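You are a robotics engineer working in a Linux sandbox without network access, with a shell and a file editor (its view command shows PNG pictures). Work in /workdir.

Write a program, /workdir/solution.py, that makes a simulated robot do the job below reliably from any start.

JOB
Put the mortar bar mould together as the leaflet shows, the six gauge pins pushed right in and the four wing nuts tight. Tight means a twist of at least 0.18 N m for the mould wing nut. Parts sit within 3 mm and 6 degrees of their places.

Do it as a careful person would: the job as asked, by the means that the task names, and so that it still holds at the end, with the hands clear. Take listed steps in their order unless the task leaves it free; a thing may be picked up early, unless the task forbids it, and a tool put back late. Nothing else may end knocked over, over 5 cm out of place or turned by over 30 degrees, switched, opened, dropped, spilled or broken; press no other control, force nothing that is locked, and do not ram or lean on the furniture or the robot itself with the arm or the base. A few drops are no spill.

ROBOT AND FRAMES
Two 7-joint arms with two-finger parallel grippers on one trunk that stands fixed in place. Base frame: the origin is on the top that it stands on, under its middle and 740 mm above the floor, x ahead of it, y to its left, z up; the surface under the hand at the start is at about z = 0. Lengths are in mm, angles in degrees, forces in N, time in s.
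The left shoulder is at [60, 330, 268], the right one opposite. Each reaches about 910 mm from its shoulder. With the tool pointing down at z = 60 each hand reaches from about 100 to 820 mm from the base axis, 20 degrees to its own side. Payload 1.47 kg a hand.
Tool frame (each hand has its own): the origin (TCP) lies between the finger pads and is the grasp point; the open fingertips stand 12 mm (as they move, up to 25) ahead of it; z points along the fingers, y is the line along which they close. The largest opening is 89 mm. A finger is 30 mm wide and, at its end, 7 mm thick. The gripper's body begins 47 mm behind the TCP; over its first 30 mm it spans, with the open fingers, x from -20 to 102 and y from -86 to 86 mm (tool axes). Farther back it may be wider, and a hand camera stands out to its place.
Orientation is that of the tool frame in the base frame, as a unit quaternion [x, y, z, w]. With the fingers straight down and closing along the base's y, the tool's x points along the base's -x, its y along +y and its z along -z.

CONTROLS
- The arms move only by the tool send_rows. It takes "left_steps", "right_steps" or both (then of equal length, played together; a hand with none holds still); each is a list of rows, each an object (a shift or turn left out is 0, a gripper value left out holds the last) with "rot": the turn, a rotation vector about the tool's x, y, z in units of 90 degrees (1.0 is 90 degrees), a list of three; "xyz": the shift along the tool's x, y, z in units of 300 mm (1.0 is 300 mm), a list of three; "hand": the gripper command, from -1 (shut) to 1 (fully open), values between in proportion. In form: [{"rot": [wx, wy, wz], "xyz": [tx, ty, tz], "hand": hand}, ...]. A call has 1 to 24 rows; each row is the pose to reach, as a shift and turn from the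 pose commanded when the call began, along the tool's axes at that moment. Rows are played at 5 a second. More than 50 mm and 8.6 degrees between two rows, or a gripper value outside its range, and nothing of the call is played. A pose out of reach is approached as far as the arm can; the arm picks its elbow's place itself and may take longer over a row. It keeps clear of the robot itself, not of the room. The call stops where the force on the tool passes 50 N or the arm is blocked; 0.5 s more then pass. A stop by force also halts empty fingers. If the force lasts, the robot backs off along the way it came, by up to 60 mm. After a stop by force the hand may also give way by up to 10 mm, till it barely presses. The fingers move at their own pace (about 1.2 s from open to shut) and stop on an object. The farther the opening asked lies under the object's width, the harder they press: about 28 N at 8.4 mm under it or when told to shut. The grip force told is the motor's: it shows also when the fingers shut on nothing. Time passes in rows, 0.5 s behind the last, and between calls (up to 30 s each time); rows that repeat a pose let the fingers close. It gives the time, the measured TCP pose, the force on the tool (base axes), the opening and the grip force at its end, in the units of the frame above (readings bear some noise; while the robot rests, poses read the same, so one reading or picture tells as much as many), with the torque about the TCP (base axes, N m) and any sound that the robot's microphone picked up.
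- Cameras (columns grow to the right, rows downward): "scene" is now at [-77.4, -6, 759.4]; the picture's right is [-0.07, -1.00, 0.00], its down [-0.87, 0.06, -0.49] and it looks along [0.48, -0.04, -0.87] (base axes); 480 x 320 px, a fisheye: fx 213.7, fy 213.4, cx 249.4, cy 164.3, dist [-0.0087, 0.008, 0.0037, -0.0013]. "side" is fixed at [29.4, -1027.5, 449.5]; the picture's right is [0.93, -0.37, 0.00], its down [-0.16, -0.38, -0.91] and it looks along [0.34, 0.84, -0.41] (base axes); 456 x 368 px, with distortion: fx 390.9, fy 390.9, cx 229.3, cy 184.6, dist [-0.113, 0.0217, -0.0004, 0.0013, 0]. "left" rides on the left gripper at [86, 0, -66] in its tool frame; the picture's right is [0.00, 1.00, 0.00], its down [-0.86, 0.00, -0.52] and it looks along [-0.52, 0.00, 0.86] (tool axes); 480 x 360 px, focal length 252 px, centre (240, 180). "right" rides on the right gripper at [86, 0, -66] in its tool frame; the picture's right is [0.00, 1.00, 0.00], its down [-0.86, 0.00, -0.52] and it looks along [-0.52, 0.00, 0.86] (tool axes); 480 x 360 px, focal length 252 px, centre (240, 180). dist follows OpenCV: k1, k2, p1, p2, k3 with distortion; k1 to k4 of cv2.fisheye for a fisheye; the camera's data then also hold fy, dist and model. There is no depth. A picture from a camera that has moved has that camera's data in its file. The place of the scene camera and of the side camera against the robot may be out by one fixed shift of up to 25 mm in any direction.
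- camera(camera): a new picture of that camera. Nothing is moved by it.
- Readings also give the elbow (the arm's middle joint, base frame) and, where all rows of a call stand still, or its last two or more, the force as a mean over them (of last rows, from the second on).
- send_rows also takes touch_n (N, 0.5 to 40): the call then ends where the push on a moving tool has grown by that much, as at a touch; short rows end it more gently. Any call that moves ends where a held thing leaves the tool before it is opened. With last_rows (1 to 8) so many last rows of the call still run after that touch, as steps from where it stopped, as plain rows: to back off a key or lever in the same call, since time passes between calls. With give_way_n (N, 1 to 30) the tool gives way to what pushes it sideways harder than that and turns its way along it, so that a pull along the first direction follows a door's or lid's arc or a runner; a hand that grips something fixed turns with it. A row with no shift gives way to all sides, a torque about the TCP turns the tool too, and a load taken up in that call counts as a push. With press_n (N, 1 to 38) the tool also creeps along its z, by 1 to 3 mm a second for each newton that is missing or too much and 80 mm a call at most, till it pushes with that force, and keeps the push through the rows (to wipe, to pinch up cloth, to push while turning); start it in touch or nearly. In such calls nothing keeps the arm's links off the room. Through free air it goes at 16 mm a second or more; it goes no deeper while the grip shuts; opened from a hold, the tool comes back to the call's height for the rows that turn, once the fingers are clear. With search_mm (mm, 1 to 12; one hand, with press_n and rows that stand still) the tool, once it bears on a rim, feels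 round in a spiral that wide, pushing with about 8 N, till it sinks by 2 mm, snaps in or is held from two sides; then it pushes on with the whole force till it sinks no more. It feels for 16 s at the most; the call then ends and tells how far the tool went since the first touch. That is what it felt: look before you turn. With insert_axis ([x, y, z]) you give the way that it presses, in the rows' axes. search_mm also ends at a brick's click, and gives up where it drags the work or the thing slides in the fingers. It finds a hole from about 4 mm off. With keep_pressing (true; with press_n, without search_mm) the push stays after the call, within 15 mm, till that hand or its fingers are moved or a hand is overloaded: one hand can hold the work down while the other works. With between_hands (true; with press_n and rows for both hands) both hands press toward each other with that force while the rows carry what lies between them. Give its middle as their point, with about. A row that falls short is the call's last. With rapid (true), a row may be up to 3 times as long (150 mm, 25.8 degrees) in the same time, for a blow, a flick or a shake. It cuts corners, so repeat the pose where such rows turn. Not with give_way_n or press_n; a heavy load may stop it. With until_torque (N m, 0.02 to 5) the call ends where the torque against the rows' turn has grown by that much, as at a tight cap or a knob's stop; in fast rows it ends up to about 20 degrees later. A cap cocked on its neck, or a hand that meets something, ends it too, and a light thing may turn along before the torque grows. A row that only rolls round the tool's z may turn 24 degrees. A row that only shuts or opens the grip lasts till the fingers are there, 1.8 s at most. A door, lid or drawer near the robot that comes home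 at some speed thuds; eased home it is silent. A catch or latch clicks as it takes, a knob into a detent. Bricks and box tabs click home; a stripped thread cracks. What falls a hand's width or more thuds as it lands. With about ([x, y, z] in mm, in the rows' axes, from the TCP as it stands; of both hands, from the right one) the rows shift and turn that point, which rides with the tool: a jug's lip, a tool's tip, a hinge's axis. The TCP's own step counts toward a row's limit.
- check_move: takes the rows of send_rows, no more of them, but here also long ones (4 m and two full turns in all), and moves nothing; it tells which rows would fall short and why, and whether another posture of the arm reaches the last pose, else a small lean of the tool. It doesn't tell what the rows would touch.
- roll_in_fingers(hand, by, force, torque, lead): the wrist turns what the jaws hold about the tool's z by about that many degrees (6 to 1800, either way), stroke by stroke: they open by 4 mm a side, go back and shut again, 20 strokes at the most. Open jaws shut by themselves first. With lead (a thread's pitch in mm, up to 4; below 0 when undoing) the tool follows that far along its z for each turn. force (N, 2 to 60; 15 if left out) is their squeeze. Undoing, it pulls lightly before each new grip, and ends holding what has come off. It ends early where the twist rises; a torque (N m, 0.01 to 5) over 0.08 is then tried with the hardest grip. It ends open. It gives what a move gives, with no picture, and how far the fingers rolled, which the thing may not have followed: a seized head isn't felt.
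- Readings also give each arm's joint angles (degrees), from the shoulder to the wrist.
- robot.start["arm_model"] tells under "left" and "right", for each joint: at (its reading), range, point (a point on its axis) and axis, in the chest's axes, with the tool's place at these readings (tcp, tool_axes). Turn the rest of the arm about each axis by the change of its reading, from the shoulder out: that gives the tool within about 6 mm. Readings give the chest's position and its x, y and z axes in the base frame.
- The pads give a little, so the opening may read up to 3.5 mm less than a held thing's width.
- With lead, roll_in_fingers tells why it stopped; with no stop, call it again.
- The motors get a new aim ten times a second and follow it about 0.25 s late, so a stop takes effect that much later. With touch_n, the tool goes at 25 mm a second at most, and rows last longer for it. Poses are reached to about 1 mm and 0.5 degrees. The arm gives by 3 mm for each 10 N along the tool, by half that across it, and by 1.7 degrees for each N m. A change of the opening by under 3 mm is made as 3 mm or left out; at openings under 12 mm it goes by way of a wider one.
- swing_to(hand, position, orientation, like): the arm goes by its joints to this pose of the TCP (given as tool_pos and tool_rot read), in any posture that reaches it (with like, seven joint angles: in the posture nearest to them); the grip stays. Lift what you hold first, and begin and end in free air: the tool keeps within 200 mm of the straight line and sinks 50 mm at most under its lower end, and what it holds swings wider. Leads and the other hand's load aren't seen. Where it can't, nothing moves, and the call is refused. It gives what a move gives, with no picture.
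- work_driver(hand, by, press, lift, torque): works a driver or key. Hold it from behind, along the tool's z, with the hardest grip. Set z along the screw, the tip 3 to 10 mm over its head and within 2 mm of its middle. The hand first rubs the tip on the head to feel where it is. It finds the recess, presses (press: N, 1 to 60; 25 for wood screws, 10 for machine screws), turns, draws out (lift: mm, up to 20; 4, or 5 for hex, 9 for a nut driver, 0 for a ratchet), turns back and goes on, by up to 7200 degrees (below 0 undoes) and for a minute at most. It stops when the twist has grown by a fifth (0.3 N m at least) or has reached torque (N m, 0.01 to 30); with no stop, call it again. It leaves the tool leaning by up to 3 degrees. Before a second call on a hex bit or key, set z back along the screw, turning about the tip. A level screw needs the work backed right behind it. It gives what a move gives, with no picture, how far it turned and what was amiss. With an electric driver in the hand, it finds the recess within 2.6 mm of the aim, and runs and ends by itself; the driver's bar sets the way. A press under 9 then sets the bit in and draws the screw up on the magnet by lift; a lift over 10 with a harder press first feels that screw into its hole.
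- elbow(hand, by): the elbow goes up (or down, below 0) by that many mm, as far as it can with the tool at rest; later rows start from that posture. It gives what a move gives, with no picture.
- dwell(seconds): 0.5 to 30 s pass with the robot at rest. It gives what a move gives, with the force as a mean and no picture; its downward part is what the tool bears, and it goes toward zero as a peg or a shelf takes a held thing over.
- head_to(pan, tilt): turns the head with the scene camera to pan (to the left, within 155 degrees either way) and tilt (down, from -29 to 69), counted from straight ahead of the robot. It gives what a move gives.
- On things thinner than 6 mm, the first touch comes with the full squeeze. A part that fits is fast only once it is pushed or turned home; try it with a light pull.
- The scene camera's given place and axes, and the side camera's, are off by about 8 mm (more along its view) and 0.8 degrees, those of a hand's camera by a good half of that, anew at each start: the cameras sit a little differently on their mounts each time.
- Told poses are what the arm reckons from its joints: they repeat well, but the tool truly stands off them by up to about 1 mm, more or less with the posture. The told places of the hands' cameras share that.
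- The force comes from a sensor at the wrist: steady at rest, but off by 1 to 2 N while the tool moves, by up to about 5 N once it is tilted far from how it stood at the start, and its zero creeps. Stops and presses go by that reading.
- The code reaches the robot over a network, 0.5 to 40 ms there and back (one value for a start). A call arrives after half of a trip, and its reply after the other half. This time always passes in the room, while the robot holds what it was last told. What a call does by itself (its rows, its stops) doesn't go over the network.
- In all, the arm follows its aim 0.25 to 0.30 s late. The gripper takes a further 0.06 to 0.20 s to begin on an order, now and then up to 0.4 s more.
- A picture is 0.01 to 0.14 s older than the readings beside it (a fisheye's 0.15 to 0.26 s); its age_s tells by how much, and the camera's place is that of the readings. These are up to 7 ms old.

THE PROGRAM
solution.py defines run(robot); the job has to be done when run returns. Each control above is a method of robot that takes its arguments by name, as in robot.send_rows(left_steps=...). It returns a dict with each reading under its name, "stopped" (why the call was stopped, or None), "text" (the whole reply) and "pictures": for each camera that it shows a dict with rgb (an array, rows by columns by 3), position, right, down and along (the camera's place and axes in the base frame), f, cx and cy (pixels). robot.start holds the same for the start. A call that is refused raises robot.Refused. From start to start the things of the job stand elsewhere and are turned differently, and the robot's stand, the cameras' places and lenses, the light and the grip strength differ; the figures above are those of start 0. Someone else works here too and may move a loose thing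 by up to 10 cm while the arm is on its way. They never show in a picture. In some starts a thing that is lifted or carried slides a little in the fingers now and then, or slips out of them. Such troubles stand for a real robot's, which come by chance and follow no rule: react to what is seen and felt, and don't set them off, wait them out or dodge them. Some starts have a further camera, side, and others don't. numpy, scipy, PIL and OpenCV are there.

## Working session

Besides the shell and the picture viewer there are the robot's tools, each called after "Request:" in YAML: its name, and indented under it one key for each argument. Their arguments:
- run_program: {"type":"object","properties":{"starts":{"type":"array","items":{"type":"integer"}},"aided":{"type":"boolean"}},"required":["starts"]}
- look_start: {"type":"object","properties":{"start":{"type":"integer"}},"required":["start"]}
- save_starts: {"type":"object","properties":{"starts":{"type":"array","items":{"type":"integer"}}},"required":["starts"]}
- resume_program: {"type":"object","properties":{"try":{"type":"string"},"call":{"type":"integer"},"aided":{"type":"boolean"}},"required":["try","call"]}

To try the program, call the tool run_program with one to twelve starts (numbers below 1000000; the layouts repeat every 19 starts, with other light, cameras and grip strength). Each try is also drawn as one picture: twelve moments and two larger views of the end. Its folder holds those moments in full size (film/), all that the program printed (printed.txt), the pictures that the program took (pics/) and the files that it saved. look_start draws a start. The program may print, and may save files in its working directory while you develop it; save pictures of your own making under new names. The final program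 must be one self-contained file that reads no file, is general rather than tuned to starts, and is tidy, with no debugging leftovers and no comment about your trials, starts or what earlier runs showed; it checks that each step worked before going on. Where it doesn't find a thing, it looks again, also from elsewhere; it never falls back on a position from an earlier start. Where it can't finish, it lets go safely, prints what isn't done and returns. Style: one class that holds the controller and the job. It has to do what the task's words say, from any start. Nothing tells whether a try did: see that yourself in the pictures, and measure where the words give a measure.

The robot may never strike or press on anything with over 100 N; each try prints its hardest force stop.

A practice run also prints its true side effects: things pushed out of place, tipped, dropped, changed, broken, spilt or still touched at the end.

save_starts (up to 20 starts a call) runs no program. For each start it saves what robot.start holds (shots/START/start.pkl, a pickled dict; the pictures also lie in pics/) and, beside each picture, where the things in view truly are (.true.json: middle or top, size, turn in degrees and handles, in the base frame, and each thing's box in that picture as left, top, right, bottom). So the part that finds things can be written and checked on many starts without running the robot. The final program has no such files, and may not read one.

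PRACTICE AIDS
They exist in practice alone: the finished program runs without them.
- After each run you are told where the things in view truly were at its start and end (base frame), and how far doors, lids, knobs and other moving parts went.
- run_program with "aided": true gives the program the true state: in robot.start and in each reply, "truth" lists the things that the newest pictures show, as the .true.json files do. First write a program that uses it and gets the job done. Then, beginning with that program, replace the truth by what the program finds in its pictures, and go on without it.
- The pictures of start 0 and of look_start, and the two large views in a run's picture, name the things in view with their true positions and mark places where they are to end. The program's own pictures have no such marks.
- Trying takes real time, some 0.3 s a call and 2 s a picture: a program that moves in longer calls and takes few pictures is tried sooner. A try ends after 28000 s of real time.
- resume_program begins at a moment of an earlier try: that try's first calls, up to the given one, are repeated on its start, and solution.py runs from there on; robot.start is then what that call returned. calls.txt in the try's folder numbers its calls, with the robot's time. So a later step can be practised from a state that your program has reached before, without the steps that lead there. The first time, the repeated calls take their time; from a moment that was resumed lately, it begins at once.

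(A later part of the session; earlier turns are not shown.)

```bash
cd /workdir/dev; cat sm.sh ctx.sh tr.sh; grep -n -i -E "fail|error|slip|!!" ../runs/049_start69/trace.txt | cut -c1-200 | head -40; echo; grep -n -i -E "fail|error|slip|!!" ../runs/049_start76/trace.txt | cut -c1-200| head -40
```

```text
#!/bin/bash
# sm.sh RUNPREFIX : mishaps of each start
for d in /workdir/runs/$1*; do echo "== $(basename $d) $(tail -1 $d/printed.txt | cut -c1-80)"; grep -E "MISHAP|DROP|PULL|FOUND|ASIDE|DRAG|RETRIEVE|HOW|UNSEEN|pin [0-9] inf|REFUSED|its limit|blocked|out of reach" $d/trace.txt | sed -E "s/   # //; s/ real=[0-9]+//; s/'//g; s/ +/ /g; s/RuntimeError\(//; s/\[(advance|fit_next|pick_up).*, (\w+, \w+)\]/[\2]/; s/F \[.*\] w / /" | cut -c1-${W:-150} | uniq -c | sed 's/^ *//' | head -${N:-24}; done
#!/bin/bash
# ctx.sh RUN pattern before after
grep -E "$2" -B${3:-6} -A${4:-3} /workdir/runs/$1/trace.txt | grep -v "# mould" | sed -E "s/ q \[[^]]*\]//; s/send_rows //; s/camera (left|right) //; s/\{\} //; s/, /,/g; s/'//g; s/ +/ /g; s/ T \[[^]]*\]//; s/stopped in row/stop/; s/\((left|right) hand\)//; s/\(DEV[^)]*\)//; s/RuntimeError//; s/touch_n: //" | cut -c1-${W:-135}
#!/bin/bash
# tr.sh run from to : compact trace
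awk -v a=${2:-0} -v b=${3:-99999} '/^[0-9]/{n=$1} n>=a&&n<=b' /workdir/runs/$1/trace.txt | sed -E "s/ q \[[^]]*\]//; s/send_rows //; s/camera (left|right) //; s/\{\} //; s/, /,/g; s/'//g; s/ +/ /g" | cut -c1-${W:-170}
175:   # MISHAP RuntimeError('the plate slipped out of the fingers') ['fit_next', 'pick_up', 'pick_up', 'move', 'glide', 'play', 'check_load']
198:   # MISHAP RuntimeError('the plate slipped out of the fingers') ['fit_next', 'deliver', 'travel', 'check_load']
628:   # MISHAP RuntimeError('a plate is nowhere to be seen') ['fit_next', 'hunt']
629:   # MISHAP RuntimeError('a plate is nowhere to be seen') ['fit_next', 'hunt']
630:   # MISHAP RuntimeError('a plate is nowhere to be seen') ['fit_next', 'hunt']
631:   # MISHAP RuntimeError('a plate is nowhere to be seen') ['fit_next', 'hunt']
632:   # MISHAP RuntimeError('a plate is nowhere to be seen') ['fit_next', 'hunt']
633:   # MISHAP RuntimeError('a plate is nowhere to be seen') ['fit_next', 'hunt']
634:   # MISHAP RuntimeError('a plate is nowhere to be seen') ['fit_next', 'hunt']
635:   # MISHAP RuntimeError('a plate is nowhere to be seen') ['fit_next', 'hunt']
636:   # MISHAP RuntimeError('a plate is nowhere to be seen') ['fit_next', 'hunt']
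637:   # MISHAP RuntimeError('a plate is nowhere to be seen') ['fit_next', 'hunt']
638:   # MISHAP RuntimeError('a plate is nowhere to be seen') ['fit_next', 'hunt']
639:   # MISHAP RuntimeError('a plate is nowhere to be seen') ['fit_next', 'hunt']
640:   # MISHAP RuntimeError('a plate is nowhere to be seen') ['fit_next', 'hunt']
641:   # MISHAP RuntimeError('a plate is nowhere to be seen') ['fit_next', 'hunt']
642:   # MISHAP RuntimeError('a plate is nowhere to be seen') ['fit_next', 'hunt']
643:   # MISHAP RuntimeError('a plate is nowhere to be seen') ['fit_next', 'hunt']
644:   # MISHAP RuntimeError('a plate is nowhere to be seen') ['fit_next', 'hunt']
645:   # MISHAP RuntimeError('a plate is nowhere to be seen') ['fit_next', 'hunt']
646:   # MISHAP RuntimeError('a plate is nowhere to be seen') ['fit_next', 'hunt']
647:   # MISHAP RuntimeError('a plate is nowhere to be seen') ['fit_next', 'hunt']
648:   # MISHAP RuntimeError('a plate is nowhere to be seen') ['fit_next', 'hunt']
649:   # MISHAP RuntimeError('a plate is nowhere to be seen') ['fit_next', 'hunt']
650:   # MISHAP RuntimeError('a plate is nowhere to be seen') ['fit_next', 'hunt']
651:   # MISHAP RuntimeError('a plate is nowhere to be seen') ['fit_next', 'hunt']
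652:   # MISHAP RuntimeError('a plate is nowhere to be seen') ['fit_next', 'hunt']
653:   # MISHAP RuntimeError('a plate is nowhere to be seen') ['fit_next', 'hunt']

132:   # MISHAP RuntimeError('the plate slipped out of the fingers') ['fit_next', 'deliver', 'travel', 'check_load']
550:   # MISHAP RuntimeError('a plate is nowhere to be seen') ['fit_next', 'hunt']
551:   # MISHAP RuntimeError('a plate is nowhere to be seen') ['fit_next', 'hunt']
552:   # MISHAP RuntimeError('a plate is nowhere to be seen') ['fit_next', 'hunt']
553:   # MISHAP RuntimeError('a plate is nowhere to be seen') ['fit_next', 'hunt']
554:   # MISHAP RuntimeError('a plate is nowhere to be seen') ['fit_next', 'hunt']
555:   # MISHAP RuntimeError('a plate is nowhere to be seen') ['fit_next', 'hunt']
556:   # MISHAP RuntimeError('a plate is nowhere to be seen') ['fit_next', 'hunt']
557:   # MISHAP RuntimeError('a plate is nowhere to be seen') ['fit_next', 'hunt']
558:   # MISHAP RuntimeError('a plate is nowhere to be seen') ['fit_next', 'hunt']
559:   # MISHAP RuntimeError('a plate is nowhere to be seen') ['fit_next', 'hunt']
560:   # MISHAP RuntimeError('a plate is nowhere to be seen') ['fit_next', 'hunt']
561:   # MISHAP RuntimeError('a plate is nowhere to be seen') ['fit_next', 'hunt']
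562:   # MISHAP RuntimeError('a plate is nowhere to be seen') ['fit_next', 'hunt']
563:   # MISHAP RuntimeError('a plate is nowhere to be seen') ['fit_next', 'hunt']
564:   # MISHAP RuntimeError('a plate is nowhere to be seen') ['fit_next', 'hunt']
565:   # MISHAP RuntimeError('a plate is nowhere to be seen') ['fit_next', 'hunt']
566:   # MISHAP RuntimeError('a plate is nowhere to be seen') ['fit_next', 'hunt']
567:   # MISHAP RuntimeError('a plate is nowhere to be seen') ['fit_next', 'hunt']
568:   # MISHAP RuntimeError('a plate is nowhere to be seen') ['fit_next', 'hunt']
569:   # MISHAP RuntimeError('a plate is nowhere to be seen') ['fit_next', 'hunt']
570:   # MISHAP RuntimeError('a plate is nowhere to be seen') ['fit_next', 'hunt']
571:   # MISHAP RuntimeError('a plate is nowhere to be seen') ['fit_next', 'hunt']
572:   # MISHAP RuntimeError('a plate is nowhere to be seen') ['fit_next', 'hunt']
573:   # MISHAP RuntimeError('a plate is nowhere to be seen') ['fit_next', 'hunt']
574:   # MISHAP RuntimeError('a plate is nowhere to be seen') ['fit_next', 'hunt']
575:   # MISHAP RuntimeError('a plate is nowhere to be seen') ['fit_next', 'hunt']
576:   # MISHAP RuntimeError('a plate is nowhere to be seen') ['fit_next', 'hunt']
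```

View /workdir/runs/049_start69/film.png

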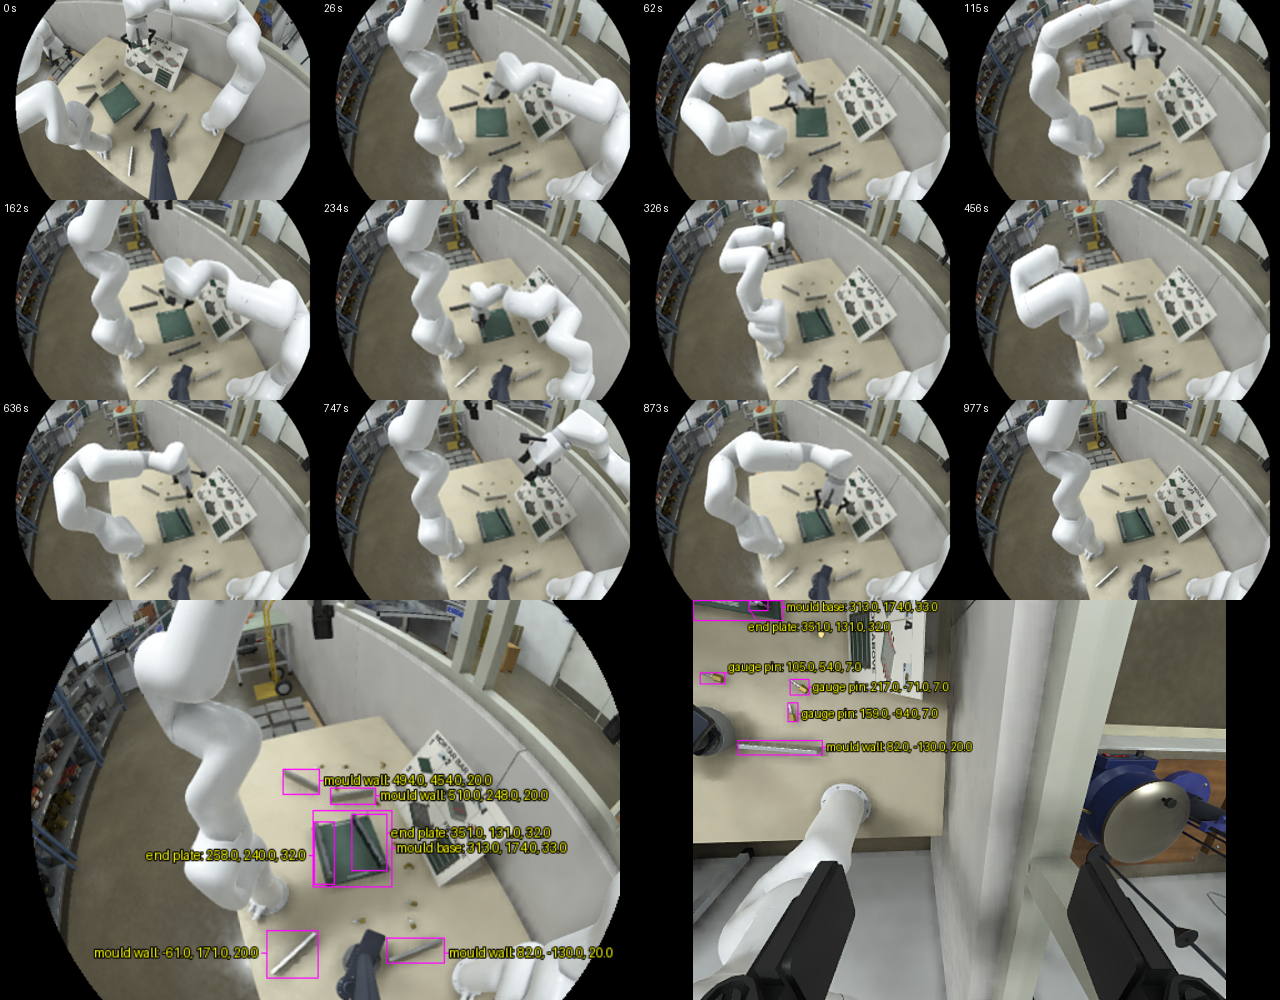

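View /workdir/runs/049_start76/film.png

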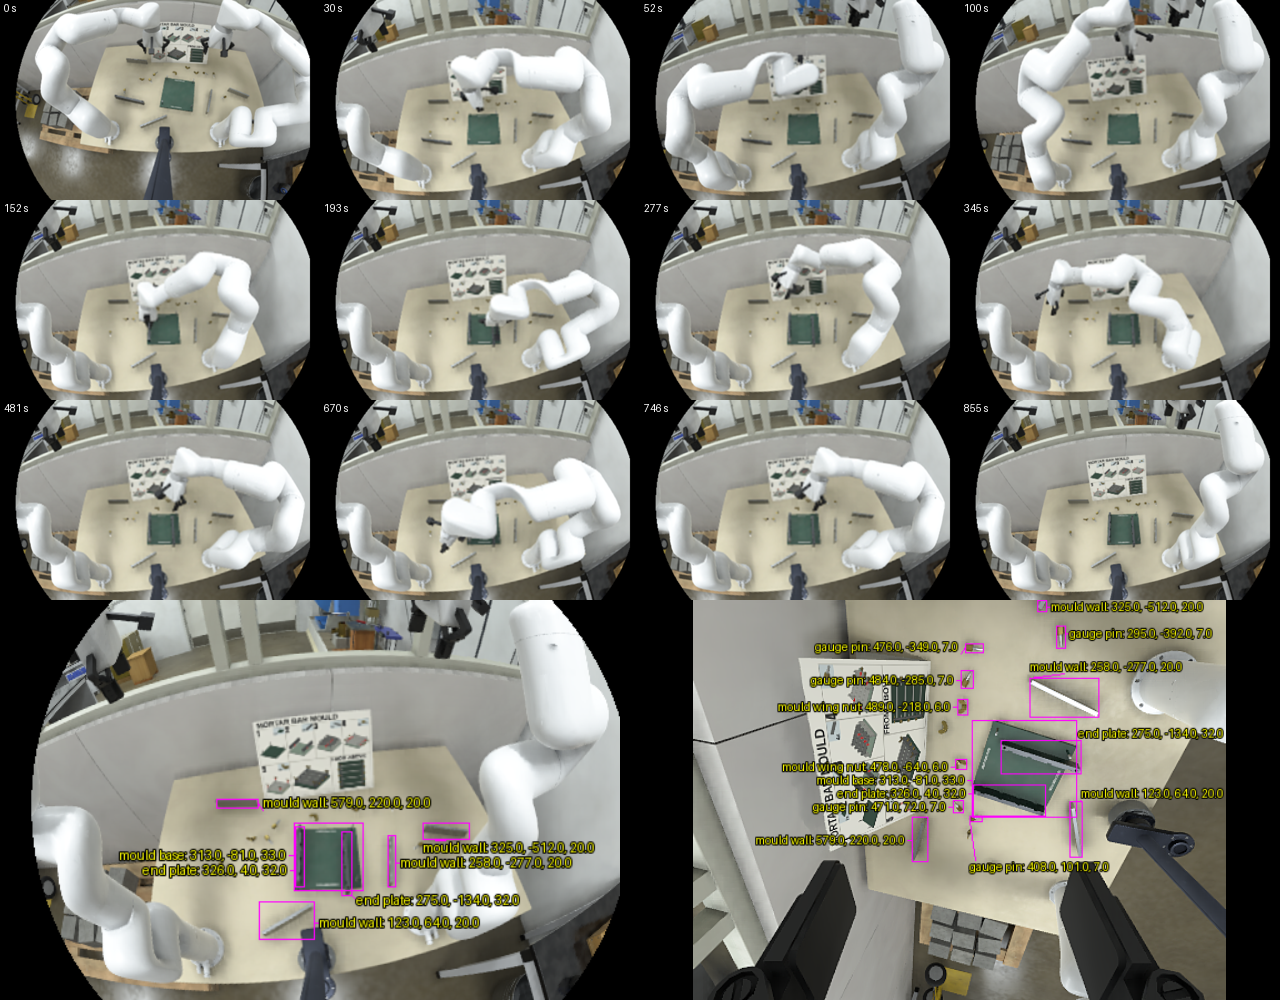

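```bash
cd /workdir/dev; cat a_geom.py b_shape.py c_fit.py; cat g_holds.py
```

```text
"""Assemble the mortar bar mould: end plates, walls, gauge pins and wing nuts, in the leaflet's order."""
import copy
import itertools
from types import SimpleNamespace as Bag

import cv2
import numpy as np
from scipy import ndimage
from scipy.spatial.transform import Rotation

# ---------------------------------------------------------------- frames (4 x 4, mm and degrees)

UP = np.array([0.0, 0.0, 1.0])


def unit(v):
    v = np.asarray(v, float)
    return v / np.maximum(np.linalg.norm(v, axis=-1, keepdims=True), 1e-9)


def wrap(angle, period=360.0):
    return (angle + period / 2) % period - period / 2


def frame(origin=(0, 0, 0), axes=None):
    t = np.eye(4)
    t[:3, 3] = origin
    if axes is not None:
        t[:3, :3] = axes
    return t


def shift(x=0.0, y=0.0, z=0.0):
    return frame((x, y, z))


def turn(x=0.0, y=0.0, z=0.0):
    """The frame turned by a rotation vector."""
    return frame(axes=cv2.Rodrigues(np.radians([float(x), float(y), float(z)]))[0])


def nudge(v):
    """A small shift and turn, given as six numbers."""
    return shift(*v[:3]) @ turn(*v[3:])


def flat(x, y, yaw, z=0.0):
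    return shift(x, y, z) @ turn(z=yaw)


def inv(t):
    return frame(-t[:3, :3].T @ t[:3, 3], t[:3, :3].T)


def carry(t, points):
    return np.asarray(points, float) @ t[:3, :3].T + t[:3, 3]


def rotvec(t):
    return Rotation.from_matrix(t[:3, :3]).as_rotvec(degrees=True)


def heading(t):
    return float(np.degrees(np.arctan2(t[1, 0], t[0, 0])))


def gap(a, b):
    return float(np.linalg.norm(a[:3, 3] - b[:3, 3]))


def swing_angle(a, b):
    return float(np.linalg.norm(rotvec(inv(a) @ b)))


def blend(a, b, share):
    t = a @ turn(*(share * rotvec(inv(a) @ b)))
    t[:3, 3] = a[:3, 3] + share * (b[:3, 3] - a[:3, 3])
    return t


DOWN = turn(x=180)

# ---------------------------------------------------------------- shapes: edges to look for, solids that hide them

def shape(lines=(), solids=(), rods=(), step=3.0, least=1):
    """lines: straight edges; solids: convex bodies as planes; rods: (end, end, radius) with an outline."""
    points, tangents = [], []
    for a, b in lines:
        a, b = np.array(a, float), np.array(b, float)
        length = np.linalg.norm(b - a)
        n = int(round(max(1, length / step, min(least, length))))
        points.append(a + np.outer((np.arange(n) + 0.5) / n, b - a))
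        tangents.append(np.tile(unit(b - a), (n, 1)))
    return Bag(points=np.vstack(points), tangents=np.vstack(tangents), solids=list(solids), rods=list(rods), step=step)


def loop(corners):
    return list(zip(corners, np.roll(corners, -1, axis=0)))


def ngon(radius, n, phase=0.0):
    a = np.radians(phase) + 2 * np.pi * np.arange(n) / n
    return radius * np.column_stack([np.cos(a), np.sin(a)])


def rect(x0, x1, y0, y1):
    return np.array([(x0, y0), (x1, y0), (x1, y1), (x0, y1)], float)


def lift(outline, z, t=np.eye(4)):
    return carry(t, np.column_stack([outline, np.full(len(outline), z)]))


def prism_lines(outline, z0, z1, t=np.eye(4)):
    low, high = lift(outline, z0, t), lift(outline, z1, t)
    return loop(low) + loop(high) + list(zip(low, high))


def prism_solid(outline, z0, z1, t=np.eye(4)):
    """The planes (inside: n.p + d < 0) of a convex, anticlockwise outline drawn out along z."""
    side = np.roll(outline, -1, axis=0) - outline
    normals = unit(np.column_stack([side[:, 1], -side[:, 0], np.zeros(len(side))]))
    planes = np.column_stack([normals, -np.sum(normals[:, :2] * outline, axis=1)])
    return np.vstack([planes, (0, 0, 1, -z1), (0, 0, -1, z0)]) @ inv(t)


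def placed_solids(body, t):
    back = inv(t)
    return [planes @ back for planes in body.solids]


def hidden(points, eye, solids, margin=-0.25):
    """Which points have one of the solids (grown by margin) between them and the eye."""
    result = np.zeros(len(points), bool)
    for planes in solids:
        start = points @ planes[:, :3].T + planes[:, 3] - margin
        rate = (eye - points) @ planes[:, :3].T
        cut = -start / np.where(np.abs(rate) < 1e-9, 1e-9, rate)
        enter = np.where(rate < 0, cut, 0.0).max(axis=1)
        leave = np.where(rate >= 0, cut, 1.0).min(axis=1)
        result |= np.maximum(enter, 0.0) < np.minimum(leave, 1.0)
    return result


def outline_samples(body, eye):
    """The body's edge points and directions, with the outlines of its rods as seen from eye."""
    points, tangents = [body.points], [body.tangents]
    for a, b, radius in body.rods:
        a, b = np.array(a, float), np.array(b, float)
        n = max(2, int(round(np.linalg.norm(b - a) / body.step)))
        axis = a + np.outer((np.arange(n) + 0.5) / n, b - a)
        side = unit(np.cross(b - a, eye - a)) * radius
        points += [axis + side, axis - side]
        tangents.append(np.tile(unit(b - a), (2 * n, 1)))
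    return np.vstack(points), np.vstack(tangents)

# ---------------------------------------------------------------- pictures and fitting shapes to them

def project(view, points, camera=None):
    local = carry(inv(view.camera if camera is None else camera), points)
    depth = np.maximum(local[..., 2:], 1e-3)
    if view.dist is None:
        return local[..., :2] / depth * view.f + view.centre
    radius = np.maximum(np.linalg.norm(local[..., :2], axis=-1, keepdims=True), 1e-9)
    angle = np.arctan2(radius, local[..., 2:])
    bent = angle * (1 + sum(k * angle ** (2 * i + 2) for i, k in enumerate(view.dist)))
    return local[..., :2] / radius * bent * view.f + view.centre


def on_plane(view, pixels, z):
    """Where the rays of a hand camera's pixels meet a level plane."""
    pixels = np.asarray(pixels, float)
    rays = np.concatenate([(pixels - view.centre) / view.f, np.ones(pixels.shape[:-1] + (1,))], axis=-1)
    rays = rays @ view.camera[:3, :3].T
    return view.camera[:3, 3] + rays * (z - view.camera[2, 3]) / np.minimum(rays[..., 2:], -1e-3)


def sample(image, pixels, border=cv2.BORDER_REPLICATE):
    """Bilinear values of an image at an array of pixel places."""
    places = np.clip(pixels, -999, 9999).astype(np.float32).reshape(-1, 2)
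    count = len(places)
    places = np.vstack([places, np.zeros((-count % 256 or 256 * (count == 0), 2), np.float32)])
    values = cv2.remap(image, places.reshape(-1, 256, 2), None, cv2.INTER_LINEAR, borderMode=border)
    return values.reshape((-1,) + image.shape[2:])[:count].reshape(pixels.shape[:-1] + image.shape[2:])


def seen_edges(view, body, local, blockers=(), own=False):
    """The edge samples of a body at local (in the camera's frame) that nothing hides."""
    eye = inv(local)[:3, 3]
    points, tangents = outline_samples(body, eye)
    keep = ~hidden(points, eye, body.solids) & (carry(local, points)[:, 2] > 15)
    keep &= ~hidden(carry(local, points), np.zeros(3), blockers, margin=0.6)
    pixels = project(view, carry(local, points), np.eye(4))
    along = project(view, carry(local, points + tangents), np.eye(4)) - pixels
    keep &= np.all((pixels > 2) & (pixels < np.array(view.image.shape[1::-1]) - 3), axis=1)
    keep &= np.linalg.norm(along, axis=1) > 0.25 * view.f[0] / np.maximum(carry(local, points)[:, 2], 1)
    if not own:
        keep &= sample(view.free, pixels) > 0.99
    along = unit(along[keep])
    return Bag(points=points[keep], pixels=pixels[keep], along=along, tangents=tangents[keep],
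               across=along[:, ::-1] * (1, -1))


def find_edges(view, edges, reach):
    """For each edge sample: how far across it the picture's edge lies (px), and that edge's contrast."""
    offsets = np.arange(-reach - 1, reach + 1.01, 0.5)
    places = edges.pixels[:, None] + offsets[None, :, None] * edges.across[:, None]
    profile = sum(sample(view.image, places + k * edges.along[:, None]) for k in (-1, 0, 1)) / 3
    slope = np.linalg.norm(profile[:, 2:] - profile[:, :-2], axis=2) / np.sqrt(3)
    offsets = offsets[1:-1]
    left, middle, right = slope[:, :-2], slope[:, 1:-1], slope[:, 2:]
    merit = np.where((middle >= left) & (middle > right), np.sqrt(middle), 0.0)
    merit *= np.exp(-0.5 * (offsets[1:-1] / (0.7 * reach)) ** 2)
    best = merit.argmax(axis=1)
    rows = np.arange(len(best))
    a, b, c = left[rows, best], middle[rows, best], right[rows, best]
    found = offsets[1:-1][best] + 0.25 * np.clip((a - c) / np.minimum(a - 2 * b + c, -1e-6), -1, 1)
    return found, np.where(merit[rows, best] > 0, b, 0.0)


def fit(layout, spread, reaches=(6, 4, 3, 2, 1.5)):
    """Find the numbers x (near 0, within about spread) that lay shapes onto the edges in pictures.

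    layout(x) lists (view, shape, its frame as seen from the camera, solids in the way, is it the hand itself).
    """
    spread = np.asarray(spread, float)
    x = np.zeros(len(spread))
    for reach in reaches:
        items = layout(x)
        moved = [layout(x + 0.02 * step) for step in np.eye(len(x))]
        jacobian, miss, weight = [], [], []
        for i, (view, body, local, blockers, own) in enumerate(items):
            edges = seen_edges(view, body, local, blockers, own)
            found, contrast = find_edges(view, edges, reach)
            columns = [project(view, carry(m[i][2], edges.points), np.eye(4)) - edges.pixels for m in moved]
            jacobian.append(np.sum(np.array(columns) * edges.across, axis=2).T / 0.02)
            miss.append(found)
            weight.append(np.clip((contrast - 1.5) / 6, 0, 1))
        jacobian, miss, weight = np.vstack(jacobian), np.concatenate(miss), np.concatenate(weight)
        step = np.zeros(len(x))
        for scale in (1.0, 0.6, 0.4, 0.3):
            w = weight / (1 + ((miss - jacobian @ step) / (scale * reach)) ** 2) ** 2
            normal = jacobian.T @ (jacobian * w[:, None]) + np.diag(1 / spread ** 2)
            step = np.linalg.solve(normal, jacobian.T @ (w * miss) - x / spread ** 2)
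        x = x + step
    support = float(np.sum(weight * (np.abs(miss - jacobian @ step) < 0.9)))
    return Bag(x=x, count=len(miss), evidence=support - 0.4 * len(miss), score=support / max(len(miss), 10))



# ---------------------------------------------------------------- ways to take hold of the parts

def hold(rest, point, yaw, pitch, pad, width, opening, cost, final=True):
    """A grip (the part's frame in the tool's frame) that puts a spot of the pads on a point of the resting part."""
    tool = shift(*point) @ turn(z=yaw) @ DOWN @ turn(y=pitch) @ shift(-pad[0], 0, -pad[1])
    return Bag(grip=inv(tool) @ rest, pad=pad, pitch=pitch, width=width, opening=opening, cost=cost, final=final)


def low_pad(pitch, depth, width):
    """The spot (x, z) well inside a pitched pad that lies depth above the pad's lowest corner."""
    sin, cos = abs(np.sin(np.radians(pitch))), np.cos(np.radians(pitch))
    inward = min(depth / (1.6 * sin + 0.25 * cos), 15.0) if pitch else 15.0
    return np.sign(pitch) * (inward - 15), fingertip(width) - (depth - inward * sin) / cos


def bar_holds(width):
    """Over the middle, where a bar hangs level; only a camera that sees the near end can tell how it goes in."""
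    ways = [(-12, 0), (0, 0.7), (15, 1.2), (30, 1.4), (45, 2.2)]
    return [hold(np.eye(4), (0, 0, 26), yaw, pitch, (0, 13), width, opening, cost + extra, pitch < 20)
            for yaw in (0, 180) for pitch, cost in ways for opening, extra in ((36, 0), (24, 1))]


def drag_holds(kind):
    """Near either end of a bar: good for sliding it along the bench only."""
    length, half = HALF[kind]
    return [hold(np.eye(4), (share * length, 0, 30), yaw, pitch, (0, 13), 2 * half, 28, abs(pitch) / 30)
            for share in (-0.92, -0.76, -0.6, 0.6, 0.76, 0.92) for yaw in (0, 180) for pitch in (0, 7, -7, 14, -14, 25)]


def pin_holds():
    """By the head; a hold that is to push the pin home leaves the shoulder free."""
    ways = [(-17.5, 180, 0, 0), (-17.5, 0, 0, 0.7), (-14.5, 180, 15, 1.5), (-14.5, 0, -15, 2)]
    holds = [hold(PIN_LYING, (x, 0, 7), yaw, pitch, low_pad(pitch, 5.2, 16), 16, opening, cost + extra)
             for x, yaw, pitch, cost in ways for opening, extra in ((32, 0), (24, 1))]
    return holds + [hold(PIN_LYING, (-8, 0, 7), yaw, pitch, low_pad(pitch, 6, 16), 16, 32, 1 + abs(pitch) / 30, False)
                    for yaw in (0, 180) for pitch in (0, 20, -20, 40)]


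def lying_nut_holds():
    """By the wing tips, so that pitching the tool stands the nut up; the others only serve to move it."""
    holds = [hold(NUT_LYING, (0, -4.5, 3), -90, 0, (x, fingertip(36) - 3.3), 36, 50, cost)
             for x, cost in ((-7, 0), (-2, 1))]
    holds += [hold(NUT_LYING, (0, -4.5, 3), yaw, pitch, low_pad(pitch, 3.3, 36), 36, 50, 1 + abs(pitch) / 15, False)
              for yaw in (90, -90) for pitch in (0, 12, -12, 25, -24, 40)]
    return holds + [hold(NUT_LYING, (0, 0, 3), yaw, pitch, low_pad(pitch, 3.3, 21), 21, 34, 2 + pitch / 10, False)
                    for yaw in (0, 180) for pitch in (0, 8)]


def nut_holds():
    """By the hub; by the wing tips it can only be moved."""
    holds = [hold(np.eye(4), (0, 0, 6), yaw, pitch, low_pad(pitch, 4.5 if pitch else 2.8, 12), 12, 30, abs(pitch) / 20)
             for yaw in (0, 180) for pitch in (0, 20, -20, 40)]
    return holds + [hold(np.eye(4), (0, 0, 14.5), yaw, pitch, low_pad(pitch, 10, 36), 36, 50, 1 + pitch / 20, False)
                    for yaw in (90, -90) for pitch in (0, 20)]


def reaching(dice, along):
    """A random turn of the tool, often square to a heading, a pitch, and a spot on the fingers' lowest edge."""
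    yaw = along + 90 * dice.integers(4) + dice.integers(2) * dice.uniform(-45, 45)
    pitch = dice.choice((0, 0, 0, 0, 20, -20, 40, -35))
    return yaw, pitch, np.array([0 if pitch else dice.uniform(-13, 13), 0])


def random_pinch(blob, dice, along):
    """A hold that only serves to get a heap out of where it lies."""
    yaw, pitch, aside = reaching(dice, along)
    points = carry(turn(z=-yaw), blob.points)
    off = dice.uniform() * (dice.choice(points[:, 0]) - points[:, 0].mean())
    x = points[:, 0].mean() + off
    across = points[np.abs(points[:, 0] - x + aside[0]) < 22, 1]
    width, rise = np.ptp(across), dice.choice((0, 0, 0, 0, 6, 12, 22))
    opening = min(6 * np.ceil((width + dice.uniform(4, 14)) / 6), 84)
    y = across.min() + width / 2 + dice.uniform(-0.5, 0.5) * (opening - width - 3)
    cost = width / 12 + rise / 4 + abs(aside[0]) / 8 + abs(off) / 6 + abs(pitch) / 30
    return hold(np.eye(4), carry(turn(z=yaw), (x, y, blob.floor + 6 + rise)), yaw, pitch,
                low_pad(pitch, 5, 16) + aside, None, opening, cost, False)


def random_poke(blob, dice, along, way, raking):
    """A hold that sets the tips of the shut fingers on top of a heap, or else down behind it."""
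    yaw, pitch, aside = reaching(dice, along)
    off = dice.uniform() * (dice.choice(blob.points) - blob.spot)
    rise = 12 if raking else dice.choice((1.5, 1.5, 7, 13.5))
    option = hold(np.eye(4), (*(blob.spot + off)[:2], blob.floor + rise), yaw, pitch, low_pad(pitch, 0, 0) + aside,
                  None, 0, np.linalg.norm(off) / 6 + abs(aside[0]) / 8 + abs(pitch) / 40 + rise / 6, False)
    option.raking = raking
    if not raking:
        tips = carry(inv(option.grip), box_corners((-15, 15, -7, 7, fingertip(0) - 14, fingertip(0))))
        back = (tips @ unit(way)).max() - (blob.points @ unit(way)).min() + 3
        option.grip = option.grip @ shift(*back * unit(way))
    return option


HOLDS = {'plate': bar_holds(12), 'wall': bar_holds(10), 'pin': pin_holds(), 'nut': nut_holds(),
         'lying nut': lying_nut_holds()}
RESTS = {'plate': np.eye(4), 'wall': np.eye(4), 'pin': PIN_LYING, 'nut': np.eye(4), 'lying nut': NUT_LYING}
SPINS = {'plate': (0,), 'wall': (0, 180), 'pin': (0,), 'nut': range(0, 360, 15)}
HOVER = shift(z=100)
PLAY = {'plate': (2, 0.3, 1, 0.1, 1, 0.2), 'wall': (2, 0.3, 1, 0.1, 1, 0.2),
        'pin': (1.5, 0.2, 0.02, 5, 0.7, 0.7), 'nut': (1.5, 0.2, 0.02, 0.7, 1.5, 2)}
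THREAD_START = 6.0
PIN_OUT = shift(x=-27)
NUT_CLEAR = 48.0
TIGHT = 0.33
TURNING = shift(z=5.5 + fingertip(12)) @ DOWN
PULLING = shift(z=3.5 + fingertip(6)) @ DOWN


def trailing(stud, way, drag_radius=110.0):
    """How the base slides and turns when it is pulled by a stud, all in its own frame."""
    lever = np.array([-stud[1], stud[0]]) / drag_radius
    slide = np.linalg.solve(np.eye(2) + np.outer(lever, lever), way)
    return flat(*slide, np.degrees(lever @ slide / drag_radius))


def stance(part):
    return 'odd' if part.odd else 'lying nut' if is_lying(part.kind, part.pose) else part.kind


def approach(kind, seat, grip):
    """The tool's poses on the way that brings a held part from above to its seat."""
    if kind == 'pin':
        return [seat @ step @ inv(grip) for step in (shift(20, 0, 72), shift(z=32) @ PIN_OUT, PIN_OUT, np.eye(4))]
    if kind == 'nut':
        return descent(shift(z=THREAD_START) @ seat @ inv(grip))
    # From a little aside and toward the camera, the bar doesn't hide what it has to go onto.
    aside = shift(30 * np.sign(grip[0, 0]), 24, 76)
    return [seat @ step @ inv(grip) for step in (aside, shift(z=60), np.eye(4))]


def reach_in(tool):
    """The way to a pose that may lie under something: down, and then along the fingers."""
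    return [shift(z=70) @ tool @ shift(z=-45)] + [tool @ shift(z=z) for z in (-45, -25, -12, 0)]


def descent(tool):
    return [HOVER @ tool, shift(z=45) @ tool, tool]
```

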